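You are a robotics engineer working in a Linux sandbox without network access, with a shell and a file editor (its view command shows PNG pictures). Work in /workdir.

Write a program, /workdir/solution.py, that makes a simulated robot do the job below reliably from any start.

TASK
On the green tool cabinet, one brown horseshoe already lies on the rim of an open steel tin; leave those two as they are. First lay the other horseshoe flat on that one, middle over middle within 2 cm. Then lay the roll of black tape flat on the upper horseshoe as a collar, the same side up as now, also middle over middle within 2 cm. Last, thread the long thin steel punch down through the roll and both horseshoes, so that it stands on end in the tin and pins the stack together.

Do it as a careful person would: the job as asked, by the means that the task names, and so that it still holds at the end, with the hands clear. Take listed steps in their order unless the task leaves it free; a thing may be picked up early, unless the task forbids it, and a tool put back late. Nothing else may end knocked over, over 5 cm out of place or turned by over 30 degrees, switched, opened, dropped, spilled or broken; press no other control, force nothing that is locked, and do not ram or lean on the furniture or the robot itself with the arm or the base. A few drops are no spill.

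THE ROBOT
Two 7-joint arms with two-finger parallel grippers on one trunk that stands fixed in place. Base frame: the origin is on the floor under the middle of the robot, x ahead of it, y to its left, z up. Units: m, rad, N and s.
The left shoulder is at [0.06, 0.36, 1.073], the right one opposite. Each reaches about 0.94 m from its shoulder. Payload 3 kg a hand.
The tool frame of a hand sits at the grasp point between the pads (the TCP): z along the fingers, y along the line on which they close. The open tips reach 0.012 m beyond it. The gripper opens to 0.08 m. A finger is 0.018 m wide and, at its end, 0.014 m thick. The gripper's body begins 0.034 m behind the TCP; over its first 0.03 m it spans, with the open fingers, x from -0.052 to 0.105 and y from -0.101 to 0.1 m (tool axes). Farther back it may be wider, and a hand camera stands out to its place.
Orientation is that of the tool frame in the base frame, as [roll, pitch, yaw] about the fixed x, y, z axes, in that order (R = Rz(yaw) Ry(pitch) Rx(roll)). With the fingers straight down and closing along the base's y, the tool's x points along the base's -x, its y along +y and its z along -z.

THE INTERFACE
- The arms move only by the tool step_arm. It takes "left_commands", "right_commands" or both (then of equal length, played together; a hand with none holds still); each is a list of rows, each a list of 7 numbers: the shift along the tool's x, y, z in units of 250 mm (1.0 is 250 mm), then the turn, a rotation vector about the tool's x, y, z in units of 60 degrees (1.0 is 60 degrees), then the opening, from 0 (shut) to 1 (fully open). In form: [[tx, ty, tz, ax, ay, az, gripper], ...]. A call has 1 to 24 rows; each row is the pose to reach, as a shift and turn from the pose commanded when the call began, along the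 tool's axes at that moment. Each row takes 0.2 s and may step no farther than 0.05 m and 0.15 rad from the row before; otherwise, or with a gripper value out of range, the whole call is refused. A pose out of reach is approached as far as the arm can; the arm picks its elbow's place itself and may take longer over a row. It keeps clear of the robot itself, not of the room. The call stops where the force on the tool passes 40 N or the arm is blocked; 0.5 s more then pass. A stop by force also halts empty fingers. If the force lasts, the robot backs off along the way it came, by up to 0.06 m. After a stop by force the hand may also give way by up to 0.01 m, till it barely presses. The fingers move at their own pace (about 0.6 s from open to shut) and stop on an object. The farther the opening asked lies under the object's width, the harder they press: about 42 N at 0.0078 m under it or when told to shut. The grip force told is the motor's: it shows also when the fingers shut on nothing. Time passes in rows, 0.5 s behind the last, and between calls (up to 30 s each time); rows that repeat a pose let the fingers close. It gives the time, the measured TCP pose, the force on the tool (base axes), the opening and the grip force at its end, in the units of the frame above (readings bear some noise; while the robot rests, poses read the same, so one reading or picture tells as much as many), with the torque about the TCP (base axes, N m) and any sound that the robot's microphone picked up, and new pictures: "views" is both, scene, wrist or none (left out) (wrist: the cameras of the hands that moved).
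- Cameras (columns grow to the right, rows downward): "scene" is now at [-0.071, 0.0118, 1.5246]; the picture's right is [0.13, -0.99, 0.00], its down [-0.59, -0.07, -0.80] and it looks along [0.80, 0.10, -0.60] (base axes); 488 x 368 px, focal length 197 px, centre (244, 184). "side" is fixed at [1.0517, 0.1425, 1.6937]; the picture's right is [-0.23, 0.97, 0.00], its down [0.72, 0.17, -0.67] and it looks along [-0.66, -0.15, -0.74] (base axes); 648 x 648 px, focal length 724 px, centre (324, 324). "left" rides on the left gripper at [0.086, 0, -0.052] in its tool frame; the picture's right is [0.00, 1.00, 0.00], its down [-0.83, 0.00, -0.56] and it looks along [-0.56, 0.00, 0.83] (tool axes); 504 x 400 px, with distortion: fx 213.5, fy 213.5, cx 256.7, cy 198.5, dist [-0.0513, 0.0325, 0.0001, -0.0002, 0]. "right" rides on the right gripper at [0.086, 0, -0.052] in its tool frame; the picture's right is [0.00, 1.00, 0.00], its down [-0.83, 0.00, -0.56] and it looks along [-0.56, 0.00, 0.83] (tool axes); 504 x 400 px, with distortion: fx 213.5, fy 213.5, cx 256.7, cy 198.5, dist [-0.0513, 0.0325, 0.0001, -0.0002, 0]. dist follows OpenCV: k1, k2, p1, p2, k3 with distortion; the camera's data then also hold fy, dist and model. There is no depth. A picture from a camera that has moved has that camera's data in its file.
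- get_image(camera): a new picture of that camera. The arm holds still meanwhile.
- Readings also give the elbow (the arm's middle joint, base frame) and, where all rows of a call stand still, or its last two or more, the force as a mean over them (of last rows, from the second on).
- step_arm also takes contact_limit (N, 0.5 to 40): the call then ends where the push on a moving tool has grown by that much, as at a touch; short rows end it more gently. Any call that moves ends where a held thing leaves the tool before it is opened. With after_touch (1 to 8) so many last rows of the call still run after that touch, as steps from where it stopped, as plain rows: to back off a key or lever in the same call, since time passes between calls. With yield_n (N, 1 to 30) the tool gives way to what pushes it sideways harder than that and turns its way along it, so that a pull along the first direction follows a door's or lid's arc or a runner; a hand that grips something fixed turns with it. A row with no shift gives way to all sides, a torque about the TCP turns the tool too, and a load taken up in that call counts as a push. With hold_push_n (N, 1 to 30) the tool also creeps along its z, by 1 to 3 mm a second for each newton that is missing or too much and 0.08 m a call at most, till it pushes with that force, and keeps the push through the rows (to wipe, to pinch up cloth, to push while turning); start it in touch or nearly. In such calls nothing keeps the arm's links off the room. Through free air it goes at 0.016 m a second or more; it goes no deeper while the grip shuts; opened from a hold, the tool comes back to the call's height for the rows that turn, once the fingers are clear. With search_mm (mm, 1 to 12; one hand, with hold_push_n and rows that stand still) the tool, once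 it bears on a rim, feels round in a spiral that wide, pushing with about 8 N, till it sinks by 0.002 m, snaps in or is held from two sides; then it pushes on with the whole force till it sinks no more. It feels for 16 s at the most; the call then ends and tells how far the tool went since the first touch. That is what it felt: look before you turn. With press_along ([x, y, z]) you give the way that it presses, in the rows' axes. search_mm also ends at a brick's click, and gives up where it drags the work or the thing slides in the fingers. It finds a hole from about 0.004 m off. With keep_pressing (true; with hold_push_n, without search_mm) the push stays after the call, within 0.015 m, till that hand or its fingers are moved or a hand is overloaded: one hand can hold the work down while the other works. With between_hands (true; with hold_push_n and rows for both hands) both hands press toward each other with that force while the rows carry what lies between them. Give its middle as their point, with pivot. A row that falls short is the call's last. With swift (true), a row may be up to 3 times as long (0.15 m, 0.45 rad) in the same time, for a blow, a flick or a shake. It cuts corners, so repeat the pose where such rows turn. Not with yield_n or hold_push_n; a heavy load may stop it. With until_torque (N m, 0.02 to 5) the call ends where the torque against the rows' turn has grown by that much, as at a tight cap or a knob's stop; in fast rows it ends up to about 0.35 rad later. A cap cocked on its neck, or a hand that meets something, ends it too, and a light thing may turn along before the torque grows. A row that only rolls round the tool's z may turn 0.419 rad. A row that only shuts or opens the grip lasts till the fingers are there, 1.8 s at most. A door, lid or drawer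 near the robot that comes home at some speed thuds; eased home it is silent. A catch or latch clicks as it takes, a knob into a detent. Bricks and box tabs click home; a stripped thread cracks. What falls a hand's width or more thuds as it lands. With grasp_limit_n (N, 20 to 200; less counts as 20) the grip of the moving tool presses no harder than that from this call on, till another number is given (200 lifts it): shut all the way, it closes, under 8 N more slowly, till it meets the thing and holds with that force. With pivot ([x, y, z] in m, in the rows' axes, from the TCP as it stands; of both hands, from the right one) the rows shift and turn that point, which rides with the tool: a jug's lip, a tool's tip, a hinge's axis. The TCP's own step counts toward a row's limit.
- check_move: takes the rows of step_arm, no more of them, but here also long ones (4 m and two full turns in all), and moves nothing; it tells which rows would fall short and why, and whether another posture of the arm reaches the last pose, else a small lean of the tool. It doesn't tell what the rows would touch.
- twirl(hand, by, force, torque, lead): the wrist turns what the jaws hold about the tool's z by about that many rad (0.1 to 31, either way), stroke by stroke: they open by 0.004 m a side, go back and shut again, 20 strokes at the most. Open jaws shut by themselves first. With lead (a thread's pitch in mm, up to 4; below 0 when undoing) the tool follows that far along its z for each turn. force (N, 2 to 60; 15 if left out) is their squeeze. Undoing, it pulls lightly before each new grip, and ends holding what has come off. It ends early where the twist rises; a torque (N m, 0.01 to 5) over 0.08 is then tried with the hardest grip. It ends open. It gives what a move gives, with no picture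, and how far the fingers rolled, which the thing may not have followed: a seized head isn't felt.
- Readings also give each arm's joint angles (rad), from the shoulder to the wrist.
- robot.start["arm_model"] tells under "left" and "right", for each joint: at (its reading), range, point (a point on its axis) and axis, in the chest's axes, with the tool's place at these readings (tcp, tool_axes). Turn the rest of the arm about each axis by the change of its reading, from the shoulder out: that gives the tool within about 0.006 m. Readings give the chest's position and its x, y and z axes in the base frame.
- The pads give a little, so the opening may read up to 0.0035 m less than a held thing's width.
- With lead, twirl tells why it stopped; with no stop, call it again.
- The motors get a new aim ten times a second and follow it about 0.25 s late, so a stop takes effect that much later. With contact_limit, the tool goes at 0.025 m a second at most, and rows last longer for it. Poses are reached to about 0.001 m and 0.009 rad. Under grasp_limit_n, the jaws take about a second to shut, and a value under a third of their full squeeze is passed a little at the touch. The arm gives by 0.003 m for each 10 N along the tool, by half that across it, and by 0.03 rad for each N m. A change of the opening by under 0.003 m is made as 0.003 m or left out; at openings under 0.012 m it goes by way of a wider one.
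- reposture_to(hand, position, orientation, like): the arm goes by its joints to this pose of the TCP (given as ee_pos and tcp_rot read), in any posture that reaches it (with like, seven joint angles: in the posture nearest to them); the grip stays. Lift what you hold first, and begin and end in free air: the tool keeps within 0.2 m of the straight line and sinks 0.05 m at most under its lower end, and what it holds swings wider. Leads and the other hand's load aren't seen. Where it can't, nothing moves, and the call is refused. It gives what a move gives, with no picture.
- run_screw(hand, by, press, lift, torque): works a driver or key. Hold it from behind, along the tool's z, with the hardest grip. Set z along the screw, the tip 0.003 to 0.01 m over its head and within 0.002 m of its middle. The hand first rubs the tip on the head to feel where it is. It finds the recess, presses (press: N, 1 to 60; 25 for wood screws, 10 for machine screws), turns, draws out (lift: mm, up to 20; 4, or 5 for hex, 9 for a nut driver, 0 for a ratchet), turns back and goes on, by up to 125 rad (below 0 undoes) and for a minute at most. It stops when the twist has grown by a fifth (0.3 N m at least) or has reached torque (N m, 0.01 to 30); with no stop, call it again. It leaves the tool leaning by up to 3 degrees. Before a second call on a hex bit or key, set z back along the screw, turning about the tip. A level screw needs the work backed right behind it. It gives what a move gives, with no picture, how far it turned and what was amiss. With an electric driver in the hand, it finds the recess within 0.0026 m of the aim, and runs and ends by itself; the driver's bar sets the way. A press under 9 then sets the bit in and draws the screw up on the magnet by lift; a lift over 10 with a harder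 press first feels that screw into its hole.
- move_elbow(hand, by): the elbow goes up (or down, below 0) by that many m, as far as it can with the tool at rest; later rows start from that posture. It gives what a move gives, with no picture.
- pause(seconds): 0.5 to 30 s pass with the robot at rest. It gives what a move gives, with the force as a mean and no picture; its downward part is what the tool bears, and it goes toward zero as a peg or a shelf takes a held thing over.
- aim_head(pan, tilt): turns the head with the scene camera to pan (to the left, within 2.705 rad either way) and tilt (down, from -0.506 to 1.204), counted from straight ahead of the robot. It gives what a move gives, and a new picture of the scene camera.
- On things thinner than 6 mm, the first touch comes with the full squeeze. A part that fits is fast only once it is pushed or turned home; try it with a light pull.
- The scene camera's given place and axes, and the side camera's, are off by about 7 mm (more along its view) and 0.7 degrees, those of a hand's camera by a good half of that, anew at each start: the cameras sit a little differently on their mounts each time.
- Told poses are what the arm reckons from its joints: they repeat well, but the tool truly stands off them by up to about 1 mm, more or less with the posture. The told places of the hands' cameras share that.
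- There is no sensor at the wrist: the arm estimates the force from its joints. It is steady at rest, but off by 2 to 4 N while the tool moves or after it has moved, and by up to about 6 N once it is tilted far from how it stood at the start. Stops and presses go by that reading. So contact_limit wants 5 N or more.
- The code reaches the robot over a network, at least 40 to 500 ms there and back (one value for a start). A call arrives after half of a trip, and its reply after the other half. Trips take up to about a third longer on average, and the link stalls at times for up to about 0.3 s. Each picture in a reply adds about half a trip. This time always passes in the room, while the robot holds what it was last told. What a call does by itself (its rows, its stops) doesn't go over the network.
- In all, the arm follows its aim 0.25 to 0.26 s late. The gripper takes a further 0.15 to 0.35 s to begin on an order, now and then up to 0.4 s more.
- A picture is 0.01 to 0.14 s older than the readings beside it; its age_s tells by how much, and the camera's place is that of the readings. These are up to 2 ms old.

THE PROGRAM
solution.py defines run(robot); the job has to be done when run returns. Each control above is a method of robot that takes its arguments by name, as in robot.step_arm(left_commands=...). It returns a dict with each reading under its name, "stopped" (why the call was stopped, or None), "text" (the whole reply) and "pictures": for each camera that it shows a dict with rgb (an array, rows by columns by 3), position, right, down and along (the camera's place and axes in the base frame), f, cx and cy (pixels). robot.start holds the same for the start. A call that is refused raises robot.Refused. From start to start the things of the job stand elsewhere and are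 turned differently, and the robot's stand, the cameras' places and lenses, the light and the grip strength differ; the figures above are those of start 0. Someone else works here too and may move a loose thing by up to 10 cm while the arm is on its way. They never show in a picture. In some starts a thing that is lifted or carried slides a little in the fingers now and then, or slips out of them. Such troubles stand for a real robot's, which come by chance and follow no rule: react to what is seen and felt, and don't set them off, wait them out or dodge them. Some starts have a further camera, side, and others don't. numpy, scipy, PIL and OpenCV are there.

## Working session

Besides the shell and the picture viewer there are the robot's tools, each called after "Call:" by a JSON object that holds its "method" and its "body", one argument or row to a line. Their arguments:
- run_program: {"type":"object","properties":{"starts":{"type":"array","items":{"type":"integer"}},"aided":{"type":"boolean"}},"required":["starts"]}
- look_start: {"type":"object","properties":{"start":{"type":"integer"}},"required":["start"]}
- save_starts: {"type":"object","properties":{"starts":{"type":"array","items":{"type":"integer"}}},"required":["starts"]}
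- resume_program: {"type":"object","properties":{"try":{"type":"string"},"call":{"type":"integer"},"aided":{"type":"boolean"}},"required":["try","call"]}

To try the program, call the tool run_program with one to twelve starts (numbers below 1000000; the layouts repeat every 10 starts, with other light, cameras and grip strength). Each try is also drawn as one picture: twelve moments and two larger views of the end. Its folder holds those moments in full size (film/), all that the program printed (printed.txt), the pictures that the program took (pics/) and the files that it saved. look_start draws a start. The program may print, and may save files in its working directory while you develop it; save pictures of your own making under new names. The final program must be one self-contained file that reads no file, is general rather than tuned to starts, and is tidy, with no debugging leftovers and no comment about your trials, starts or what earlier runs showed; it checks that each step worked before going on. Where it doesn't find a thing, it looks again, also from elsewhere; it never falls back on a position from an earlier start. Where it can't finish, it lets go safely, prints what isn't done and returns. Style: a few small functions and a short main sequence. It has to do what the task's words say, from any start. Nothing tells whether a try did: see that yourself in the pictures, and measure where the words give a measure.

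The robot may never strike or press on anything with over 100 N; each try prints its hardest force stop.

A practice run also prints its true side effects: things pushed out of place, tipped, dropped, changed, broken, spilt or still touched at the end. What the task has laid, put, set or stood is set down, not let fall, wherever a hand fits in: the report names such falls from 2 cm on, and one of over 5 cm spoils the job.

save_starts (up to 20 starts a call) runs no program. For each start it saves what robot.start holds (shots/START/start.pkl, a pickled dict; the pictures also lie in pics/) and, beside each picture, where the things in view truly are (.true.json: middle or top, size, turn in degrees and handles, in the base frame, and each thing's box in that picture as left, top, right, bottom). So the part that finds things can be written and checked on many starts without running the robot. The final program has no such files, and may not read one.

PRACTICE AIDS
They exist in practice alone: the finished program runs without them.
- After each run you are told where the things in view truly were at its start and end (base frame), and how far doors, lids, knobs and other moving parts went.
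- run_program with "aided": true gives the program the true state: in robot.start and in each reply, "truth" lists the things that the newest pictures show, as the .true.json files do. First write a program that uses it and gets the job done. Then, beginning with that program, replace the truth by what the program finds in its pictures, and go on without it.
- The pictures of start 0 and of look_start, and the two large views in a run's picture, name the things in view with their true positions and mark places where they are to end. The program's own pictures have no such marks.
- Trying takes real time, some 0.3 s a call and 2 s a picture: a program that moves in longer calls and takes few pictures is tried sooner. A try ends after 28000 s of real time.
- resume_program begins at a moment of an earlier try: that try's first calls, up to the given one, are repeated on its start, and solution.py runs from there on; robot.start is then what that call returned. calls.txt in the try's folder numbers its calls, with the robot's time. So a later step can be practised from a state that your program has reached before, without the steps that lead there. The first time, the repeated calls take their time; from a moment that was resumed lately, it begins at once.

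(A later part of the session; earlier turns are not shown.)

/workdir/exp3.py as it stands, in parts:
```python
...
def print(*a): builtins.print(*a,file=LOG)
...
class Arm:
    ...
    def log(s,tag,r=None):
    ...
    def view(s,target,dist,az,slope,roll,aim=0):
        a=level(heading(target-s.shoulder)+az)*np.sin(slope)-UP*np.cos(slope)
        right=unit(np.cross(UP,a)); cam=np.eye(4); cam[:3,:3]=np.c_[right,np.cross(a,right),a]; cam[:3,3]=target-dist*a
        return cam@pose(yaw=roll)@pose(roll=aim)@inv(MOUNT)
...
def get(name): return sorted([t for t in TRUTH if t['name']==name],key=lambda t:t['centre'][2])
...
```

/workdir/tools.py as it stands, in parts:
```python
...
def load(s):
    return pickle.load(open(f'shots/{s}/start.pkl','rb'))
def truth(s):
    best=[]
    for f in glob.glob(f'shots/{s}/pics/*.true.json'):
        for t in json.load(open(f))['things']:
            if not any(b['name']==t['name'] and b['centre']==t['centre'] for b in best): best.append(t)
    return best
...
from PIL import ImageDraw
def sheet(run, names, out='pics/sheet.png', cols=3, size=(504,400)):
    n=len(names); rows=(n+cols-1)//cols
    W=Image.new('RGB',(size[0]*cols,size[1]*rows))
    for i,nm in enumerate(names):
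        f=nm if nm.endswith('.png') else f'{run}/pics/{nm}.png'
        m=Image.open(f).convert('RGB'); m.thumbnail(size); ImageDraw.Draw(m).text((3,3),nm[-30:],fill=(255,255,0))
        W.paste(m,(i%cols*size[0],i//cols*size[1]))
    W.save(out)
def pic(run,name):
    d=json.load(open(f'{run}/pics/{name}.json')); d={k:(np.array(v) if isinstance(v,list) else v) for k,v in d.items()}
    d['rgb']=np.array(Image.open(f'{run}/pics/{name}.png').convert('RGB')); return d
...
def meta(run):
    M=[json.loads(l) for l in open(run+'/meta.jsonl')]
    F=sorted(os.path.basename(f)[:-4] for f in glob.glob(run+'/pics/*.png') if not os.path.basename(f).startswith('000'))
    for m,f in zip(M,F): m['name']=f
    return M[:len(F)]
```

```bash
cd /workdir && cat > vision.py <<'EOF'
from collections import namedtuple

import cv2
import numpy as np
from scipy.spatial.transform import Rotation

inv, norm, rad = np.linalg.inv, np.linalg.norm, np.radians
UP = np.array([0.0, 0.0, 1.0])
RANDOM = np.random.default_rng(0)


def pose(position=(0, 0, 0), roll=0.0, pitch=0.0, yaw=0.0):
    frame = np.eye(4)
    frame[:3, :3] = Rotation.from_euler("xyz", [roll, pitch, yaw]).as_matrix()
    frame[:3, 3] = position
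    return frame


def poses(steps):
    """Frames for rows of a shift and a rotation vector."""
    frames = np.tile(np.eye(4), (len(steps), 1, 1))
    frames[:, :3, :3] = Rotation.from_rotvec(steps[:, 3:]).as_matrix()
    frames[:, :3, 3] = steps[:, :3]
    return frames


def carry(frame, points):
    return np.asarray(points) @ frame[:3, :3].T + frame[:3, 3]


def shifted(frame, by):
    return pose(by) @ frame


def unit(v):
    return v / norm(v, axis=-1, keepdims=True)


def heading(v):
    return np.arctan2(v[1], v[0])


def level(angle):
    return np.stack([np.cos(angle), np.sin(angle), 0 * angle], axis=-1)


SHOE_OUTER, SHOE_INNER = np.array([0.0625, 0.058, 1]), np.array([0.044, 0.0415, 1])
SHOE_HEEL, SHOE_HEIGHT = rad(144), 0.008
CORE_INNER, CORE_OUTER = 0.038, 0.0412


def shoe_edges(eye, height=SHOE_HEIGHT):
    round_ = level(np.linspace(-0.98, 0.98, 36) * SHOE_HEEL)
    points = [round_ * SHOE_OUTER, round_ * SHOE_INNER]
    outward = [unit(round_ / SHOE_OUTER), -unit(round_ / SHOE_INNER)]
    for end in (-1, 1):
        points.append(level(end * SHOE_HEEL) * np.linspace(SHOE_INNER, SHOE_OUTER, 6)[1:-1])
        outward.append(np.tile(level(end * (SHOE_HEEL + np.pi / 2)), (4, 1)))
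    points, outward = np.vstack(points), np.vstack(outward)
    points[:, 2] = -height * (((eye - points) * outward).sum(1) > 0)
    return points, outward


def core_edges(eye):
    round_ = level(rad(np.arange(0, 360, 10.0)))
    return np.vstack([round_ * CORE_OUTER, round_ * CORE_INNER]), np.vstack([round_, -round_])


PUNCH_X, PUNCH_R = [-0.095, -0.089, 0.03, 0.095], [0.007, 0.00866, 0.00866, 0.0027]


def punch_edges(eye):
    x = np.linspace(-0.088, 0.093, 24)
    radius = np.interp(x, PUNCH_X, PUNCH_R)
    points, across = [[[-0.095, 0, 0]] * 3, [[0.095, 0, 0]] * 3], [[[1, 0, 0]] * 6]
    toward = unit(eye * [0, 1, 1])
    for angle in rad(np.arange(22.5, 360, 45)):
        corner = np.array([0, np.cos(angle), np.sin(angle)])
        if corner @ toward > np.cos(rad(112.5) - 0.008 / norm(eye[1:])):
            points.append(np.outer(x, [1, 0, 0]) + np.outer(radius, corner))
            across.append([np.cross(toward, [1, 0, 0])] * len(x))
    return np.vstack(points), np.vstack(across)


Model = namedtuple("Model", "edges layer contrast signed")
SHOE = Model(shoe_edges, "brown", 0.15, True)
ROLL = Model(core_edges, "tan", 0.15, True)
PUNCH = Model(punch_edges, "light", 0.15, False)
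LAYERS = {"brown": (1, -0.8, -0.2), "tan": (0.7, 0.6, -1), "light": (0.33, 0.34, 0.33),
          "green": (-0.6, 1, -0.4), "blue": (-0.5, -0.5, 1)}


class View:
    def __init__(self, picture, correction=np.eye(4)):
        frame = pose(picture["position"])
        frame[:3, :3] = np.c_[picture["right"], picture["down"], picture["along"]]
        self.frame = frame @ correction
        self.picture = picture
        self.colour = np.log(np.float32(picture["rgb"]) + 10)

    def layer(self, name, blur):
        return cv2.GaussianBlur(self.colour @ np.float32(LAYERS[name]), (0, 0), blur)

    def pixels(self, local):
        lens = self.picture
        k1, k2 = np.float32(lens.get("dist", [0, 0])[:2])
        depth = np.maximum(local[..., 2], 1e-3)
        x, y = local[..., 0] / depth, local[..., 1] / depth
        r2 = np.minimum(x * x + y * y, 4)
        scale = 1 + r2 * (k1 + r2 * k2)
        return (np.float32(lens["cx"] + lens["f"] * scale * x), np.float32(lens["cy"] + lens.get("fy", lens["f"]) * scale * y))

    def sample(self, layer, local):
        return cv2.remap(layer, *self.pixels(local), cv2.INTER_LINEAR, borderValue=np.nan)

    def scorer(self, model, near, gap, eye=None):
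        eye = carry(inv(near), self.frame[:3, 3]) if eye is None else eye
        points, outward = model.edges(eye)
        pixel = norm(eye) / self.picture["f"]
        gap = max(gap, pixel)
        layer = self.layer(model.layer, 0.6 * gap / pixel)
        probes = np.float32(np.r_[points - gap * outward, points + gap * outward])

        def score(frames):
            local = np.float32(inv(self.frame) @ frames)
            local = local[:, :3, :3] @ probes.T + local[:, :3, 3:]
            inside, outside = np.split(self.sample(layer, local.transpose(0, 2, 1)), 2, axis=1)
            step = np.nan_to_num(np.tanh((inside - outside) / model.contrast))
            return (step if model.signed else abs(step)).mean(1)
        return score


def optimise(scorer, spread, gaps, rounds=6, count=300):
    spread = np.asarray(spread, float)
    best, cover = np.zeros(len(spread)), np.diag(spread ** 2)
    for gap in gaps:
        score = scorer(best, gap)
        for _ in range(rounds):
            trials = RANDOM.multivariate_normal(best, cover, count)
            merit = score(trials) - 0.002 * ((trials / (spread + 1e-9)) ** 2).sum(1)
            elite = trials[np.argsort(merit)[-count // 10:]]
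            cover = 0.3 * cover + 0.7 * (elite - best).T @ (elite - best) / len(elite)
            best = elite.mean(0)
    return best, score(best[None])[0]


def fit(views, model, frame, spread, about=None, gaps=(0.004, 0.002, 0.0005)):
    about = frame if about is None else about
    place = lambda steps: about @ poses(steps) @ inv(about) @ frame

    def scorer(step, gap):
        scores = [view.scorer(model, place(step[None])[0], gap) for view in views]
        return lambda steps: np.mean([score(place(steps)) for score in scores], axis=0)
    step, merit = optimise(scorer, spread, gaps)
    return place(step[None])[0], merit


def calibrate(views, base):
    def placed(view, steps):
        return view.frame @ inv(poses(steps[:, 6:])) @ inv(view.frame) @ base @ poses(steps[:, :6])

    def scorer(step, gap):
        scores = [view.scorer(SHOE, placed(view, step[None])[0], gap) for view in views]
        return lambda steps: np.mean([score(placed(view, steps)) for score, view in zip(scores, views)], axis=0)
    spread = [0.005] * 3 + [0, 0, 0.1] + [0.006] * 3 + [0.01] * 3
    step, merit = optimise(scorer, spread, (0.004, 0.002, 0.0005), rounds=12, count=400)
    shoe, correction = poses(step.reshape(2, 6))
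    return base @ shoe, correction, merit
EOF
cat > tv.py <<'EOF'
from tools import *
from vision import *
import vision, time
np.set_printoptions(precision=4,suppress=True,linewidth=170)
RUNS=sorted(glob.glob('runs/005_start*'),key=lambda r:int(r.split('start')[1]))
def shoe_frame(t): return pose(np.array(t['centre'])+.004*UP,yaw=rad(t['yaw']+90))@pose([-.0065,0,0])
def things(m,name): return sorted([t for t in m['truth'] if t['name']==name],key=lambda t:t['centre'][2])
def vec(F): return np.r_[F[:3,3]*1000,np.degrees(Rotation.from_matrix(F[:3,:3]).as_rotvec())].round(1)
def draw(view,model,frame,scale=2,col=(0,255,0)):
    im=cv2.resize(view.picture['rgb'],None,fx=scale,fy=scale,interpolation=cv2.INTER_CUBIC)
    P,_=model.edges(carry(inv(frame),view.frame[:3,3])); u,v=view.pixels(carry(inv(view.frame)@frame,P))
    for a,b in zip(u,v):
        if abs(a)<2000 and abs(b)<2000: cv2.circle(im,(int((a+.5)*scale),int((b+.5)*scale)),1,col,-1)
    return im
def grid(ims,cols,out='pics/sheet.png'):
    h,w=ims[0].shape[:2]; W=np.zeros((h*((len(ims)+cols-1)//cols),w*cols,3),np.uint8)
    for i,m in enumerate(ims): W[i//cols*h:i//cols*h+h,i%cols*w:i%cols*w+w]=m
    Image.fromarray(W).save(out)
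EOF
cat > t1.py <<'EOF'
from tv import *
CAL={}
for r in RUNS:
    M=meta(r); T=shoe_frame(things(M[0],'horseshoe')[-1])
    for h in ('left','right'):
        V=[View(pic(r,m['name'])) for m in M if m['tag']=='calib' and m['side']==h]
        t=time.time()
        for k in range(2):
            b,c,s=calibrate(V,T@pose(RANDOM.normal(0,.003,3),yaw=RANDOM.normal(0,.05)))
            print(r[-7:],h,round(s,3),'base',vec(inv(T)@b),'cam',vec(c),round(time.time()-t,1))
        CAL[r,h]=c
pickle.dump(CAL,open('cal.pkl','wb'))
EOF
python t1.py
```

```text
_start1 left 0.484 base [ 0.7  0.4  3.7 -0.   0.   0. ] cam [ 2.3  1.9 -5.1  0.2 -0.4  0.2] 0.2
_start1 left 0.484 base [ 0.8  0.3  3.6 -0.   0.   0. ] cam [ 2.3  1.9 -5.1  0.3 -0.3  0.2] 0.3
_start1 right 0.499 base [ 1.6  0.8  4.6  0.  -0.  -0.4] cam [-0.5 -1.8 -2.   0.   0.  -0.2] 0.2
_start1 right 0.499 base [ 1.6  0.8  4.5  0.  -0.  -0.4] cam [-0.6 -2.  -1.9 -0.   0.1 -0.2] 0.3
_start5 left 0.433 base [-0.2 -1.8  4.2 -0.  -0.   0.2] cam [-4.3  3.   0.9  0.4 -0.3  0. ] 0.2
_start5 left 0.432 base [-0.2 -1.6  4.1  0.   0.   0.2] cam [-4.2  2.9  1.   0.4 -0.3  0. ] 0.4
_start5 right 0.428 base [ 0.1 -0.7  3.6 -0.  -0.  -0.3] cam [-0.  -1.9 -8.7  0.1 -0.2 -0. ] 0.2
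_start5 right 0.429 base [ 0.2 -0.7  3.7  0.  -0.  -0.4] cam [ 0.  -1.7 -8.8  0.2 -0.2  0. ] 0.3
_start6 left 0.466 base [-0.1  0.3  3.4 -0.   0.  -0.6] cam [-1.1 -1.2  6.1  0.1 -0.1 -0.1] 0.2
_start6 left 0.467 base [-0.4  0.3  3.6  0.  -0.  -0.7] cam [-0.9 -1.   5.8  0.2 -0.2 -0.2] 0.3
_start6 right 0.461 base [-0.6 -0.   3.  -0.   0.   0.8] cam [ 0.9  3.   2.8  0.4 -0.3  0.5] 0.2
_start6 right 0.461 base [-0.6 -0.2  3.2  0.  -0.   0.8] cam [ 0.8  3.2  2.5  0.5 -0.3  0.5] 0.3
_start7 left 0.475 base [ 0.8 -0.7  2.7 -0.   0.  -0.5] cam [ 0.3 -0.8 -7.   0.1  0.3 -0.1] 0.2
_start7 left 0.475 base [ 0.9 -0.9  2.9 -0.   0.  -0.3] cam [ 0.6 -0.6 -7.1  0.2  0.2 -0.2] 0.4
_start7 right 0.477 base [ 1.1  0.3  3.4  0.   0.  -0.1] cam [ 2.2  4.6  1.3  0.2 -0.1  0.2] 0.2
_start7 right 0.477 base [ 0.4 -0.   2.7  0.  -0.  -0.1] cam [ 2.5  4.3  2.1  0.2 -0.1  0.1] 0.3
_start8 left 0.472 base [-0.4 -1.2  3.1 -0.  -0.  -0.3] cam [-0.4 -2.8  7.3  0.3  0.2  0.1] 0.2
_start8 left 0.472 base [-0.4 -1.2  3.1  0.  -0.  -0.3] cam [-0.4 -2.9  7.4  0.3  0.2  0.1] 0.3
_start8 right 0.431 base [ 0.3 -0.4  4.2 -0.  -0.  -0.2] cam [-3.2  0.2  0.6  0.4  0.3 -0.1] 0.2
_start8 right 0.431 base [ 0.3 -0.5  4.2  0.  -0.  -0.3] cam [-3.1 -0.1  0.7  0.4  0.3  0.1] 0.4
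_start9 left 0.46 base [-1.3  0.7  3.   0.   0.  -0.5] cam [ 0.9 -3.8 -2.2 -0.1  0.3 -0.1] 0.2
_start9 left 0.461 base [-1.5  0.7  3.2 -0.  -0.  -0.6] cam [ 0.8 -3.7 -2.5 -0.1  0.3  0. ] 0.4
_start9 right 0.401 base [-1.1 -0.3  3.5  0.   0.   0.3] cam [ 2.7 -1.9 -1.9  0.3  0.7  0. ] 0.2
_start9 right 0.4 base [-1.1 -0.3  3.6 -0.   0.   0.3] cam [ 2.7 -1.7 -2.   0.3  0.7  0. ] 0.4
start10 left 0.483 base [ 0.7  1.4  2.9 -0.   0.  -0.5] cam [ 0.6  2.8 -6.6 -0.1 -0.  -0.1] 0.2
start10 left 0.483 base [ 0.7  1.3  2.9  0.   0.  -0.7] cam [ 0.7  2.8 -6.5 -0.1 -0.  -0.1] 0.3
start10 right 0.407 base [ 1.1  0.9  2.2  0.  -0.  -1. ] cam [ 1.7 -0.2  3.2 -0.  -0.1 -0.1] 0.2
start10 right 0.407 base [ 1.   1.2  2.5  0.  -0.  -0.8] cam [ 1.8 -0.1  2.9  0.  -0.2 -0.2] 0.4
start12 left 0.482 base [-1.7  0.8  2.5  0.  -0.  -1.1] cam [-0.7  1.6  1.8  0.5 -0.2 -0.2] 0.2
start12 left 0.481 base [-0.8  1.4  1.6  0.  -0.  -0.8] cam [-0.3  0.5  2.7  0.4 -0.1 -0.1] 0.3
start12 right 0.353 base [-0.8  0.6  2.5 -0.  -0.   0. ] cam [ 1.   5.   6.7  0.2  0.3 -0.1] 0.2
start12 right 0.353 base [-0.8  0.6  2.7 -0.   0.   0.1] cam [ 0.9  4.9  6.7  0.2  0.4 -0.1] 0.3
start13 left 0.496 base [ 0.9 -0.7  2.8  0.  -0.  -0.1] cam [ 0.9  0.4 -2.3  0.1 -0.2 -0.1] 0.2
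start13 left 0.497 base [ 1.  -0.7  2.9  0.  -0.  -0.2] cam [ 1.   0.4 -2.4  0.1 -0.2 -0.1] 0.3
start13 right 0.436 base [ 1.2  0.   2.7 -0.  -0.   0.2] cam [2.1 1.5 1.9 0.3 0.3 0.2] 0.2
start13 right 0.435 base [ 1.2  0.3  2.8  0.   0.  -0.2] cam [2.  1.6 1.7 0.3 0.2 0.3] 0.3
start14 left 0.479 base [ 0.8  1.2  3.1 -0.   0.  -0.4] cam [ 2.   1.7 -0.6  0.4  0.3 -0.2] 0.2
start14 left 0.479 base [ 0.7  1.2  3.  -0.  -0.  -0.4] cam [ 1.7  1.6 -0.7  0.4  0.3 -0.1] 0.3
start14 right 0.404 base [-0.7  0.5  2.5  0.  -0.   0.4] cam [-1.8  0.  -4.6  0.1  0.1  0.1] 0.2
start14 right 0.404 base [-0.4  0.5  2.4  0.   0.   0.4] cam [-2.  -0.  -4.5  0.1  0.1  0.1] 0.4
```

```bash
cd /workdir && cat > t2.py <<'EOF'
from tv import *
r='runs/005_start10'; M=meta(r); T=shoe_frame(things(M[0],'horseshoe')[-1])
V=[View(pic(r,m['name'])) for m in M if m['tag']=='calib' and m['side']=='left']
b,c,s=calibrate(V,T)
ims=[]
for v in V[1:]:
    v=View(v.picture,c); im=draw(v,SHOE,b,4); u,w=v.pixels(carry(inv(v.frame),b[None,:3,3])); x,y=int(u[0]*4),max(int(w[0]*4),340)
    ims.append(im[y-340:y+340,x-340:x+340])
for v in V[1:]:
    v=View(v.picture,c); L=np.clip(v.layer('brown',.5)*400+40,0,255).astype(np.uint8); v.picture=dict(v.picture,rgb=np.dstack([L]*3)); im=draw(v,SHOE,b,4); u,w=v.pixels(carry(inv(v.frame),b[None,:3,3])); x,y=int(u[0]*4),max(int(w[0]*4),340)
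    ims.append(im[y-340:y+340,x-340:x+340])
grid(ims,3)
EOF
python t2.py
```

```text
(no output)
```

View /workdir/pics/sheet.png

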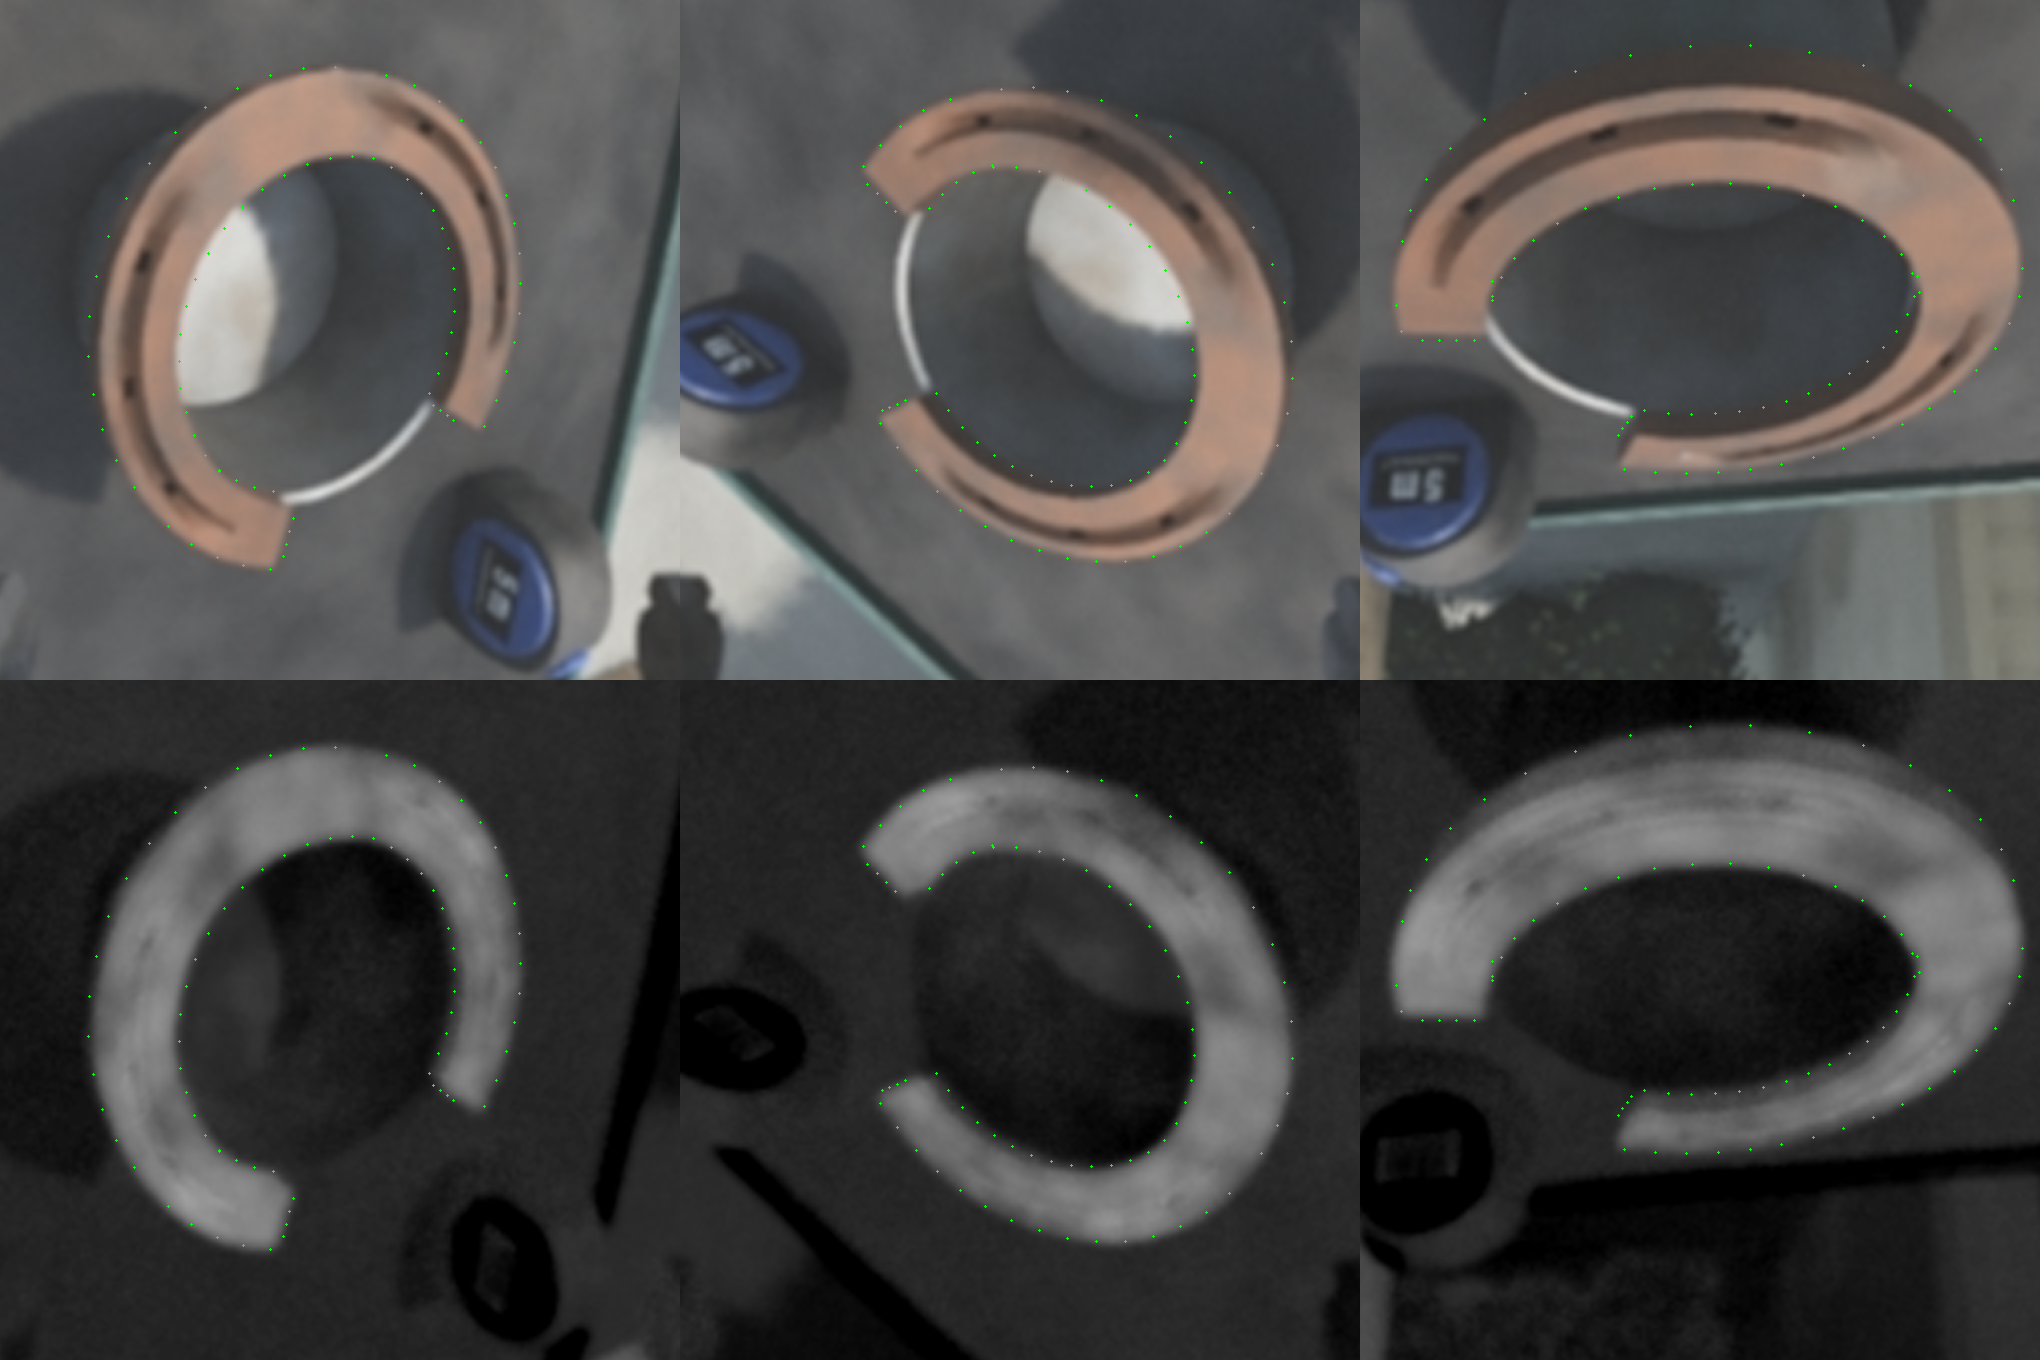

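```bash
cd /workdir && python - <<'EOF'
import re
s=open('vision.py').read()
s=s.replace("""    points[:, 2] = -height * (((eye - points) * outward).sum(1) > 0)
    return points, outward
""","""    wall = ((eye - points) * outward).sum(1) > 0.01
    return np.r_[points, points[wall] - height * UP], np.r_[outward, outward[wall]]
""")
open('vision.py','w').write(s)
EOF
cat > t1.py <<'EOF'
from tv import *
import sys
D=[]
for r in RUNS:
    M=meta(r); T=shoe_frame(things(M[0],'horseshoe')[-1])
    for h in ('left','right'): D.append((r,h,T,[View(pic(r,m['name'])) for m in M if m['tag']=='calib' and m['side']==h]))
def test(tag,save=False):
    E=[];CAL={}
    for r,h,T,V in D:
        b,c,s=calibrate(V,T); E.append(np.r_[s*100,vec(inv(T)@b)[[0,1,2,5]],vec(c)]); CAL[r,h]=c
    E=np.array(E); print(tag,E.mean(0).round(2),E.std(0).round(2))
    if save: pickle.dump(CAL,open('cal.pkl','wb'))
if __name__=='__main__':
    test('base')
    for arr,nm in ((vision.SHOE_OUTER,'outer'),(vision.SHOE_INNER,'inner')):
        for i in (0,1):
            for d in (-.0007,.0007):
                arr[i]+=d; test(f'{nm}{i} {d}'); arr[i]-=d
    for hh in (142,143,145): vision.SHOE_HEEL=rad(hh); test(hh)
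EOF
python t1.py
```

```text
base [36.6  -0.32 -0.08  2.67 -0.27  0.64  0.08 -1.52  0.08 -0.02  0.08] [4.17 1.7  1.35 1.08 0.97 1.78 2.44 4.08 0.23 0.26 0.19]
outer0 -0.0007 [36.22 -0.34 -0.01  3.16 -0.26  0.9   0.22 -1.32  0.1  -0.07  0.1 ] [4.15 1.98 1.49 1.13 1.05 1.76 2.56 4.12 0.34 0.26 0.23]
outer0 0.0007 [36.88 -0.45 -0.04  2.34 -0.31  0.65  0.1  -2.08  0.08 -0.03  0.11] [4.1  1.67 1.25 1.03 0.85 1.78 2.31 4.13 0.23 0.23 0.21]
outer1 -0.0007 [36.11 -0.25 -0.04  3.11 -0.37  0.84  0.1  -0.68  0.11 -0.03  0.12] [4.01 1.74 1.4  1.14 0.98 1.76 2.2  4.28 0.32 0.24 0.22]
outer1 0.0007 [37.1  -0.35 -0.12  2.14 -0.31  0.58  0.36 -2.17  0.14 -0.02  0.07] [4.25 1.62 1.06 0.98 0.91 1.82 2.46 4.17 0.3  0.26 0.2 ]
inner0 -0.0007 [36.73 -0.27 -0.17  2.65 -0.38  0.75  0.13 -1.43  0.09 -0.05  0.15] [4.1  1.87 1.34 1.03 0.79 1.7  2.31 4.06 0.27 0.3  0.26]
inner0 0.0007 [36.34 -0.3  -0.02  2.86 -0.3   0.68  0.05 -1.52  0.03 -0.02  0.1 ] [4.09 1.62 1.32 1.08 0.91 1.89 2.33 4.05 0.25 0.27 0.24]
inner1 -0.0007 [37.45 -0.44 -0.15  2.84 -0.39  0.76  0.05 -1.38  0.04 -0.06  0.16] [4.2  1.95 1.45 0.93 0.73 1.74 2.24 4.2  0.24 0.27 0.2 ]
inner1 0.0007 [35.72 -0.31  0.13  2.51 -0.16  0.66  0.32 -1.54  0.14 -0.03  0.06] [4.12 1.68 1.08 1.09 0.9  1.85 2.07 4.32 0.29 0.25 0.24]
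142 [36.37 -0.5   0.    2.77 -0.46  0.82  0.79 -1.4   0.25 -0.05  0.02] [4.28 1.92 1.27 1.12 1.09 1.93 2.06 4.12 0.28 0.28 0.3 ]
143 [36.6  -0.48  0.02  2.7  -0.26  0.73  0.32 -1.55  0.14 -0.05  0.08] [4.23 1.94 1.3  1.06 0.74 1.75 2.38 4.23 0.31 0.29 0.22]
145 [36.41 -0.07  0.02  2.66 -0.46  0.82  0.19 -1.36  0.1  -0.05  0.11] [3.93 1.52 1.27 1.   1.24 1.8  2.26 4.37 0.29 0.22 0.22]
```

```bash
cd /workdir && cat > t3.py <<'EOF'
from t1 import *
def mk(mode):
    def edges(eye,height=.008):
        round_ = level(np.linspace(-0.98, 0.98, 36) * vision.SHOE_HEEL)
        points = [round_ * SHOE_OUTER, round_ * SHOE_INNER]
        outward = [unit(round_ / SHOE_OUTER), -unit(round_ / SHOE_INNER)]
        for end in (-1, 1):
            points.append(level(end * vision.SHOE_HEEL) * np.linspace(SHOE_INNER, SHOE_OUTER, 6)[1:-1])
            outward.append(np.tile(level(end * (vision.SHOE_HEEL + np.pi / 2)), (4, 1)))
        points, outward = np.vstack(points), np.vstack(outward)
        f=(unit(eye - points) * outward).sum(1)
        if mode=='top': return points,outward
        if mode=='far': return points[f<.2],outward[f<.2]
        if mode=='sil': points[:,2]=-height*(f>0); return points,outward
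    return edges
if __name__=='__main__':
  for mode in ('top','far','sil'):
    for lay,c in (((1,-.8,-.2),.15),((1,-.8,-.2),.3),((1.1,-.7,-.2),.3),((1.2,-.6,-.1),.4)):
        LAYERS['brown']=lay; vision.SHOE=Model(mk(mode),'brown',c,True); test((mode,lay,c))
EOF
python t3.py
```

```text
('top', (1, -0.8, -0.2), 0.15) [39.06 -0.55 -0.26  1.96 -0.68  0.88 -1.1  -2.34 -0.33 -0.1   0.17] [3.42 2.35 1.93 0.95 0.78 1.83 2.45 4.32 0.21 0.34 0.2 ]
('top', (1, -0.8, -0.2), 0.3) [20.88 -0.54 -0.25  2.   -0.56  0.81 -0.9  -2.33 -0.26 -0.06  0.17] [2.   2.3  1.98 1.   0.91 1.8  2.33 4.25 0.19 0.27 0.14]
('top', (1.1, -0.7, -0.2), 0.3) [39.23 -0.19 -0.02  2.62 -0.34  0.57 -0.5  -1.04 -0.12 -0.02  0.12] [3.26 1.39 1.33 0.63 0.59 1.8  2.24 4.42 0.16 0.27 0.16]
('top', (1.2, -0.6, -0.1), 0.4) [49.55 -0.13  0.04  2.44 -0.3   0.4  -0.46 -0.85 -0.09  0.02  0.12] [4.76 1.08 1.17 0.65 0.46 1.82 2.26 4.4  0.16 0.29 0.18]
('far', (1, -0.8, -0.2), 0.15) [46.42 -0.21 -0.06  3.33 -0.27  0.78  0.34 -1.01  0.14 -0.06  0.08] [4.36 1.64 1.26 0.7  0.97 1.57 2.29 4.43 0.22 0.33 0.28]
('far', (1, -0.8, -0.2), 0.3) [25.2  -0.3  -0.07  3.18 -0.36  0.8   0.2  -1.16  0.11 -0.08  0.09] [2.66 1.59 1.18 1.   1.   1.66 2.17 4.32 0.16 0.25 0.23]
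('far', (1.1, -0.7, -0.2), 0.3) [41.05 -0.18  0.03  2.78 -0.2   0.52  0.05 -0.68  0.05  0.01  0.07] [3.36 1.22 1.1  0.63 0.87 1.78 2.27 4.35 0.19 0.3  0.18]
('far', (1.2, -0.6, -0.1), 0.4) [46.5  -0.19  0.03  2.43 -0.19  0.46 -0.14 -0.5   0.02  0.03  0.1 ] [5.23 1.   0.98 0.59 0.9  1.8  2.22 4.38 0.18 0.29 0.19]
('sil', (1, -0.8, -0.2), 0.15) [45.15  0.2   0.15  3.1  -0.23  0.39  0.49 -0.32  0.22  0.04  0.  ] [3.76 0.83 0.85 0.69 0.4  1.78 2.33 4.43 0.17 0.29 0.19]
('sil', (1, -0.8, -0.2), 0.3) [24.5   0.19  0.22  3.05 -0.18  0.33  0.32 -0.25  0.16  0.05  0.  ] [2.27 0.8  0.87 0.7  0.45 1.83 2.28 4.39 0.15 0.23 0.16]
('sil', (1.1, -0.7, -0.2), 0.3) [32.71  0.26  0.29  2.09 -0.17  0.05  0.32  0.26  0.19  0.1  -0.08] [3.5  1.03 0.71 0.82 1.02 1.9  2.28 4.28 0.18 0.28 0.2 ]
('sil', (1.2, -0.6, -0.1), 0.4) [34.79 -0.47  0.06  3.92  0.37 -0.16  0.06  1.16  0.1   0.11 -0.11] [3.71 1.43 1.69 3.11 1.76 1.85 2.29 5.03 0.27 0.28 0.42]
```

```bash
cd /workdir && cat > t4.py <<'EOF'
from t3 import *
def check(CAL,model):
    E=[];F=[]
    for r in RUNS:
        M=meta(r)
        def vs(sel): return [View(pic(r,m['name']),CAL[r,m['side']]) for m in sel]
        sv=[m for m in M if m['tag']=='survey'][:2]
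        T=shoe_frame(things(M[0],'horseshoe')[0]) 
        hv=[m for m in M if m['tag'] in('hover shoe','low shoe')][-2:]
        T=shoe_frame(things(hv[0],'horseshoe')[0]) 
        f,s=fit(vs(hv),model,T,[.004,.004,.004,0,0,.05]); E.append(np.r_[s*100,(f[:3,3]-T[:3,3])*1000])
        hv=[m for m in M if m['tag'] in('hover roll','low roll')][-2:]
        T=pose(np.array(things(hv[0],'duct tape')[0]['centre'])+.024*UP)
        f,s=fit(vs(hv),ROLL,T,[.004,.004,.004,0,0,0]); F.append(np.r_[s*100,(f[:3,3]-T[:3,3])*1000])
    print('   shoe',np.mean(E,0).round(2),np.std(E,0).round(2),' roll',np.mean(F,0).round(2),np.std(F,0).round(2))
if __name__=='__main__':
  for mode,lay,c in (('top',(1.2,-.6,-.1),.4),('far',(1.2,-.6,-.1),.4),('sil',(1,-.8,-.2),.15),('sil',(1.1,-.7,-.2),.3)):
        LAYERS['brown']=lay; vision.SHOE=Model(mk(mode),'brown',c,True); test((mode,lay,c),True)
        check(pickle.load(open('cal.pkl','rb')),vision.SHOE)
EOF
python t4.py
```

```text
('top', (1.2, -0.6, -0.1), 0.4) [49.55 -0.13  0.04  2.4  -0.33  0.41 -0.47 -0.83 -0.08  0.03  0.14] [4.75 1.09 1.17 0.66 0.48 1.83 2.27 4.42 0.18 0.29 0.18]
   shoe [40.43 -0.    1.1   1.15] [2.74 0.93 0.84 0.58]  roll [62.18  0.28 -0.88 -1.13] [7.06 1.17 1.11 1.02]
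('far', (1.2, -0.6, -0.1), 0.4) [46.5  -0.28  0.01  2.44 -0.2   0.41 -0.06 -0.55  0.03  0.02  0.08] [5.22 1.02 0.94 0.52 0.92 1.77 2.22 4.38 0.18 0.28 0.18]
   shoe [43.05  0.06  1.03  0.98] [5.59 0.96 0.82 0.57]  roll [61.9   0.39 -1.   -1.32] [7.29 1.32 1.35 0.88]
('sil', (1, -0.8, -0.2), 0.15) [45.14  0.2   0.15  3.12 -0.22  0.3   0.5  -0.37  0.2   0.07  0.01] [3.76 0.87 0.86 0.69 0.41 1.77 2.31 4.47 0.14 0.26 0.2 ]
   shoe [37.66  0.35  0.83  1.09] [6.93 0.84 1.07 0.72]  roll [61.38  0.39 -0.96 -1.38] [7.43 1.36 1.36 1.26]
('sil', (1.1, -0.7, -0.2), 0.3) [32.72  0.26  0.24  2.17 -0.13  0.04  0.48  0.12  0.23  0.07 -0.06] [3.48 0.95 0.6  0.77 1.02 1.95 2.27 4.21 0.18 0.27 0.2 ]
   shoe [28.03  0.42  0.87  1.18] [4.8  1.34 0.98 2.89]  roll [61.08  0.4  -1.06 -1.82] [7.51 1.42 1.5  1.5 ]
```

```bash
cd /workdir && cat > t5.py <<'EOF'
from t4 import *
LAYERS['brown']=(1,-.8,-.2)
for hh,do,di in ((.008,.0007,0),(.006,0,0),(.006,.0007,0),(.005,.0007,0),(.006,.001,.0005),(.006,.0007,-.0005)):
    e=mk('sil'); SHOE_OUTER[:2]=np.array([.0625,.058])+do; SHOE_INNER[:2]=np.array([.044,.0415])+di
    vision.SHOE=Model(lambda eye:e(eye,hh),'brown',.15,True); test((hh,do,di),True); check(pickle.load(open('cal.pkl','rb')),vision.SHOE)
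EOF
python t5.py
```

```text
(0.008, 0.0007, 0) [44.87  0.24  0.25  2.28 -0.14  0.16  0.66 -1.1   0.26  0.1  -0.04] [3.77 0.6  0.64 0.75 0.37 1.8  2.29 4.49 0.15 0.28 0.16]
   shoe [38.34  0.52  0.54  0.97] [6.65 0.8  0.98 0.8 ]  roll [61.19  0.39 -0.71 -0.83] [7.36 1.12 1.18 1.33]
(0.006, 0, 0) [45.03  0.02  0.08  2.95 -0.22  0.34  0.35  0.06  0.13  0.02  0.05] [3.47 1.06 0.99 0.75 0.52 1.75 2.36 4.38 0.18 0.29 0.19]
   shoe [37.82  0.31  0.94  0.76] [6.15 0.76 0.97 0.74]  roll [61.44  0.36 -1.18 -1.69] [7.55 1.47 1.44 0.9 ]
(0.006, 0.0007, 0) [45.74  0.04  0.2   2.09 -0.12  0.2   0.45 -0.69  0.18  0.06 -0.03] [3.53 0.7  0.7  0.73 0.49 1.72 2.27 4.43 0.19 0.3  0.23]
   shoe [39.52  0.51  0.69  0.5 ] [6.3  0.82 0.87 0.72]  roll [61.28  0.43 -0.93 -1.07] [7.51 1.19 1.15 0.87]
(0.005, 0.0007, 0) [45.27 -0.06  0.09  2.14 -0.07  0.26  0.43 -0.75  0.14  0.01 -0.04] [3.4  0.88 0.86 0.81 0.58 1.65 2.31 4.51 0.21 0.33 0.24]
   shoe [39.17  0.41  0.79  0.56] [5.83 0.73 0.77 0.78]  roll [61.17  0.42 -1.04 -1.13] [7.75 1.26 1.18 0.73]
(0.006, 0.001, 0.0005) [45.44 -0.02  0.18  1.59 -0.09  0.08  0.42 -1.34  0.17  0.08 -0.06] [3.55 0.63 0.57 0.72 0.5  1.77 2.2  4.5  0.18 0.28 0.24]
   shoe [40.19  0.58  0.35  0.58] [6.08 0.8  0.76 0.65]  roll [61.2   0.43 -0.75 -0.61] [7.58 1.02 0.97 0.72]
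(0.006, 0.0007, -0.0005) [45.58  0.08  0.14  2.25 -0.17  0.31  0.57 -0.45  0.21  0.03  0.02] [3.57 0.82 0.85 0.73 0.47 1.64 2.27 4.38 0.17 0.3  0.18]
   shoe [38.72  0.48  0.8   0.29] [6.69 0.82 0.91 0.78]  roll [61.25  0.42 -0.97 -1.33] [7.58 1.33 1.37 1.04]
```

```bash
cd /workdir && python - <<'EOF'
s=open('vision.py').read()
s=s.replace("""    wall = ((eye - points) * outward).sum(1) > 0.01
    return np.r_[points, points[wall] - height * UP], np.r_[outward, outward[wall]]
""","""    points[:, 2] = -0.85 * height * (((eye - points) * outward).sum(1) > 0)
    return points, outward
""")
s=s.replace("np.array([0.0625, 0.058, 1]), np.array([0.044, 0.0415, 1])","np.array([0.0635, 0.059, 1]), np.array([0.0445, 0.042, 1])")
s+='''

def search(views, model, low, high, allowed=lambda frames: True, count=60000):
    """The best match of a level model with its middle in a box, and how well the best view shows it."""
    middle = pose((np.array(low) + high) / 2)
    scores = [view.scorer(model, middle, model.coarse, eye=UP * (view.frame[2, 3] - middle[2, 3])) for view in views]
    trials = RANDOM.uniform([*low, 0, 0, -np.pi], [*high, 0, 0, np.pi], (count, 6))
    for scatter in (1, 0.7, 0.4, 0):
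        frames = poses(trials)
        merit = np.concatenate([sum(score(part) for score in scores) for part in np.array_split(frames, 20)])
        merit[~(allowed(frames) & ((trials[:, :3] >= low) & (trials[:, :3] <= high)).all(1))] = -np.inf
        trials = trials[np.argsort(-merit)[:400]]
        if scatter:
            trials = np.repeat(trials, 15, axis=0)
            trials += scatter * RANDOM.normal(0, model.scatter, trials.shape) * [1, 1, high[2] > low[2], 1, 1, 1]
    found = []
    while len(trials) and len(found) < 3:
        frame = poses(trials[:1])[0]
        trials = trials[norm(trials[:, :3] - frame[:3, 3], axis=1) > 0.03]
        found.append(max((fit(views, model, frame @ pose(yaw=turn), model.spread) for turn in model.turns), key=lambda f: f[1]))
    frame = max(found, key=lambda f: f[1])[0]
    return frame, max(view.scorer(model, frame, 0)(frame[None])[0] for view in views)
'''
s=s.replace('''"edges layer contrast signed")
SHOE = Model(shoe_edges, "brown", 0.15, True)
ROLL = Model(core_edges, "tan", 0.15, True)
PUNCH = Model(punch_edges, "light", 0.15, False)''','''"edges layer contrast signed coarse scatter spread turns")
SHOE = Model(shoe_edges, "brown", 0.15, True, 0.006, [0.006, 0.006, 0.008, 0, 0, 0.7], [0.004, 0.004, 0.005, 0, 0, 0.3], [0])
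ROLL = Model(core_edges, "tan", 0.15, True, 0.004, [0.005, 0.005, 0.006, 0, 0, 0], [0.004, 0.004, 0.005, 0, 0, 0], [0])
PUNCH = Model(punch_edges, "light", 0.15, False, 0.002, [0.008, 0.008, 0, 0, 0, 0.05], [0.015, 0.003, 0, 0, 0, 0.03], [0, np.pi])''')
open('vision.py','w').write(s)
EOF
cat > t6.py <<'EOF'
from tv import *
for s in range(20):
    S=load(s); V=[View(S['pictures'][h]) for h in('left','right')]; m=dict(truth=truth(s)); t=time.time()
    lo,hi=[.3,-.5,.85],[1,.5,1.15]
    A,a=search(V,SHOE,lo,hi,count=200000); B,b=search(V,SHOE,lo,hi,lambda f:norm(f[:,:2,3]-A[:2,3],axis=1)>.08,count=200000)
    C,c=search(V,SHOE,lo,hi,lambda f:(norm(f[:,:2,3]-A[:2,3],axis=1)>.08)&(norm(f[:,:2,3]-B[:2,3],axis=1)>.08))
    if A[2,3]>B[2,3]: A,a,B,b=B,b,A,a
    T=[shoe_frame(x) for x in things(m,'horseshoe')]
    R,r=search(V,ROLL,[.3,-.5,.98],[1,.5,1.04]); TR=pose(np.array(things(m,'duct tape')[0]['centre'])+.024*UP)
    R2,r2=search(V,ROLL,[.3,-.5,.98],[1,.5,1.04],lambda f:norm(f[:,:2,3]-R[:2,3],axis=1)>.08)
    print(s,round(a,2),vec(inv(T[0])@A)[[0,1,2,5]],round(b,2),vec(inv(T[1])@B)[[0,1,2,5]],'3rd',round(c,2),'roll',round(r,2),((R-TR)[:3,3]*1000).round(1),'2nd',round(r2,2),round(time.time()-t,1))
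EOF
python t6.py
```

```text
0 0.77 [-2.9 -3.3 -3.9  0.1] 0.64 [-1.4 -5.6 -1.5  1.5] 3rd 0.31 roll 0.51 [ 7.8  4.5 -6. ] 2nd 0.35 4.4
1 0.61 [ 4.6 -0.9 -1.2 -0.3] 0.57 [-4.6  1.3 -1.  -0.4] 3rd 0.36 roll 0.49 [ 6.   0.9 -2.7] 2nd 0.3 4.2
2 0.57 [-1.2 -1.3  2.8 -0.1] 0.58 [ 0.3 -1.1  2.   0.3] 3rd 0.31 roll 0.56 [ 0.9 -3.4 -4.7] 2nd 0.34 4.2
3 0.6 [-5.3  1.9  1.6  0.4] 0.58 [-0.3  4.5  0.3  0.2] 3rd 0.27 roll 0.42 [ 4.9  0.5 -6.6] 2nd 0.23 4.2
4 0.71 [-7.3 -3.2  1.6  0.7] 0.49 [-0.1  4.7  6.7  1.5] 3rd 0.3 roll 0.65 [  7.   -2.5 -10.1] 2nd 0.35 4.1
5 0.67 [ 1.2 -2.7 -3.3  1. ] 0.56 [-2.3  3.  -2.7 -1.9] 3rd 0.38 roll 0.33 [ 8.1  4.2 -9. ] 2nd 0.23 4.1
6 0.47 [ 1.2 -3.5  4.3 -0.7] 0.57 [-2.5  1.4  5.3 -0.6] 3rd 0.29 roll 0.77 [-0.7  1.   0.4] 2nd 0.29 4.1
7 0.54 [ 0.8  1.1 -4.1  1.7] 0.59 [ 0.2  0.4 -0.9 -1.6] 3rd 0.32 roll 0.59 [ 5.9 -1.8 -6.4] 2nd 0.34 4.1
8 0.56 [ 0.6  1.  10.1  0.2] 0.68 [ 1.2  3.5  7.9 -0.8] 3rd 0.27 roll 0.37 [ 2.3 -1.1  5.4] 2nd 0.28 4.1
9 0.71 [-2.6 -8.2 -4.6  0.9] 0.57 [ 7.5 -5.9 -5.1 -0.6] 3rd 0.25 roll 0.34 [ 14.5  -2.8 -11.1] 2nd 0.28 4.0
10 0.71 [ 3.6 -1.4 -3.4 -0.6] 0.48 [ 3.2  1.  -0.8  0.6] 3rd 0.27 roll 0.48 [  1.9  -1.1 -10.8] 2nd 0.32 4.0
11 0.43 [-5.8  3.3  4.  -0.8] 0.63 [ 5.7  0.   3.7 -0. ] 3rd 0.28 roll 0.42 [-2.8 -3.   0.3] 2nd 0.23 4.1
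12 0.52 [0.9 8.4 5.8 1. ] 0.6 [ 0.2 -1.  -3.5 -0.8] 3rd 0.29 roll 0.39 [ 0.2  3.8 -8.6] 2nd 0.35 3.9
13 0.63 [-1.5 -4.9 -7.5  1.5] 0.59 [-3.  -1.  -4.6 -0.1] 3rd 0.23 roll 0.51 [ 4.6  1.3 -8.9] 2nd 0.27 4.1
14 0.59 [-4.3  0.3 -0.8 -0.4] 0.62 [ 2.3 -2.4  0.1  0. ] 3rd 0.31 roll 0.57 [  4.9  -2.5 -10.5] 2nd 0.36 4.0
15 0.64 [-3.4  0.2  4.1  1.4] 0.65 [ 1.6 -0.3  3.1  0.3] 3rd 0.18 roll 0.23 [-1.9 -1.8  0.5] 2nd 0.25 3.7
16 0.68 [ 3.4  0.2 -2.9 -1.1] 0.57 [-3.   1.2  1.2  0.5] 3rd 0.33 roll 0.57 [-2.1  1.4 -2.7] 2nd 0.24 4.3
17 0.49 [-0.4  0.4  8.8  2.8] 0.55 [ 4.1 -1.6  8.7 -0.7] 3rd 0.24 roll 0.68 [-1.4 -2.8  1.3] 2nd 0.27 4.0
18 0.61 [ 2.5 -2.3  1.3  0. ] 0.57 [ 3.2 -2.5  2.7 -0.1] 3rd 0.33 roll 0.58 [-6.  -0.1 -0.3] 2nd 0.23 4.2
19 0.54 [-0.7 -2.6  2.   0.1] 0.68 [-1.2 -6.3  4.7  0.3] 3rd 0.31 roll 0.58 [ 1.7 -4.3 -0.3] 2nd 0.27 4.3
```

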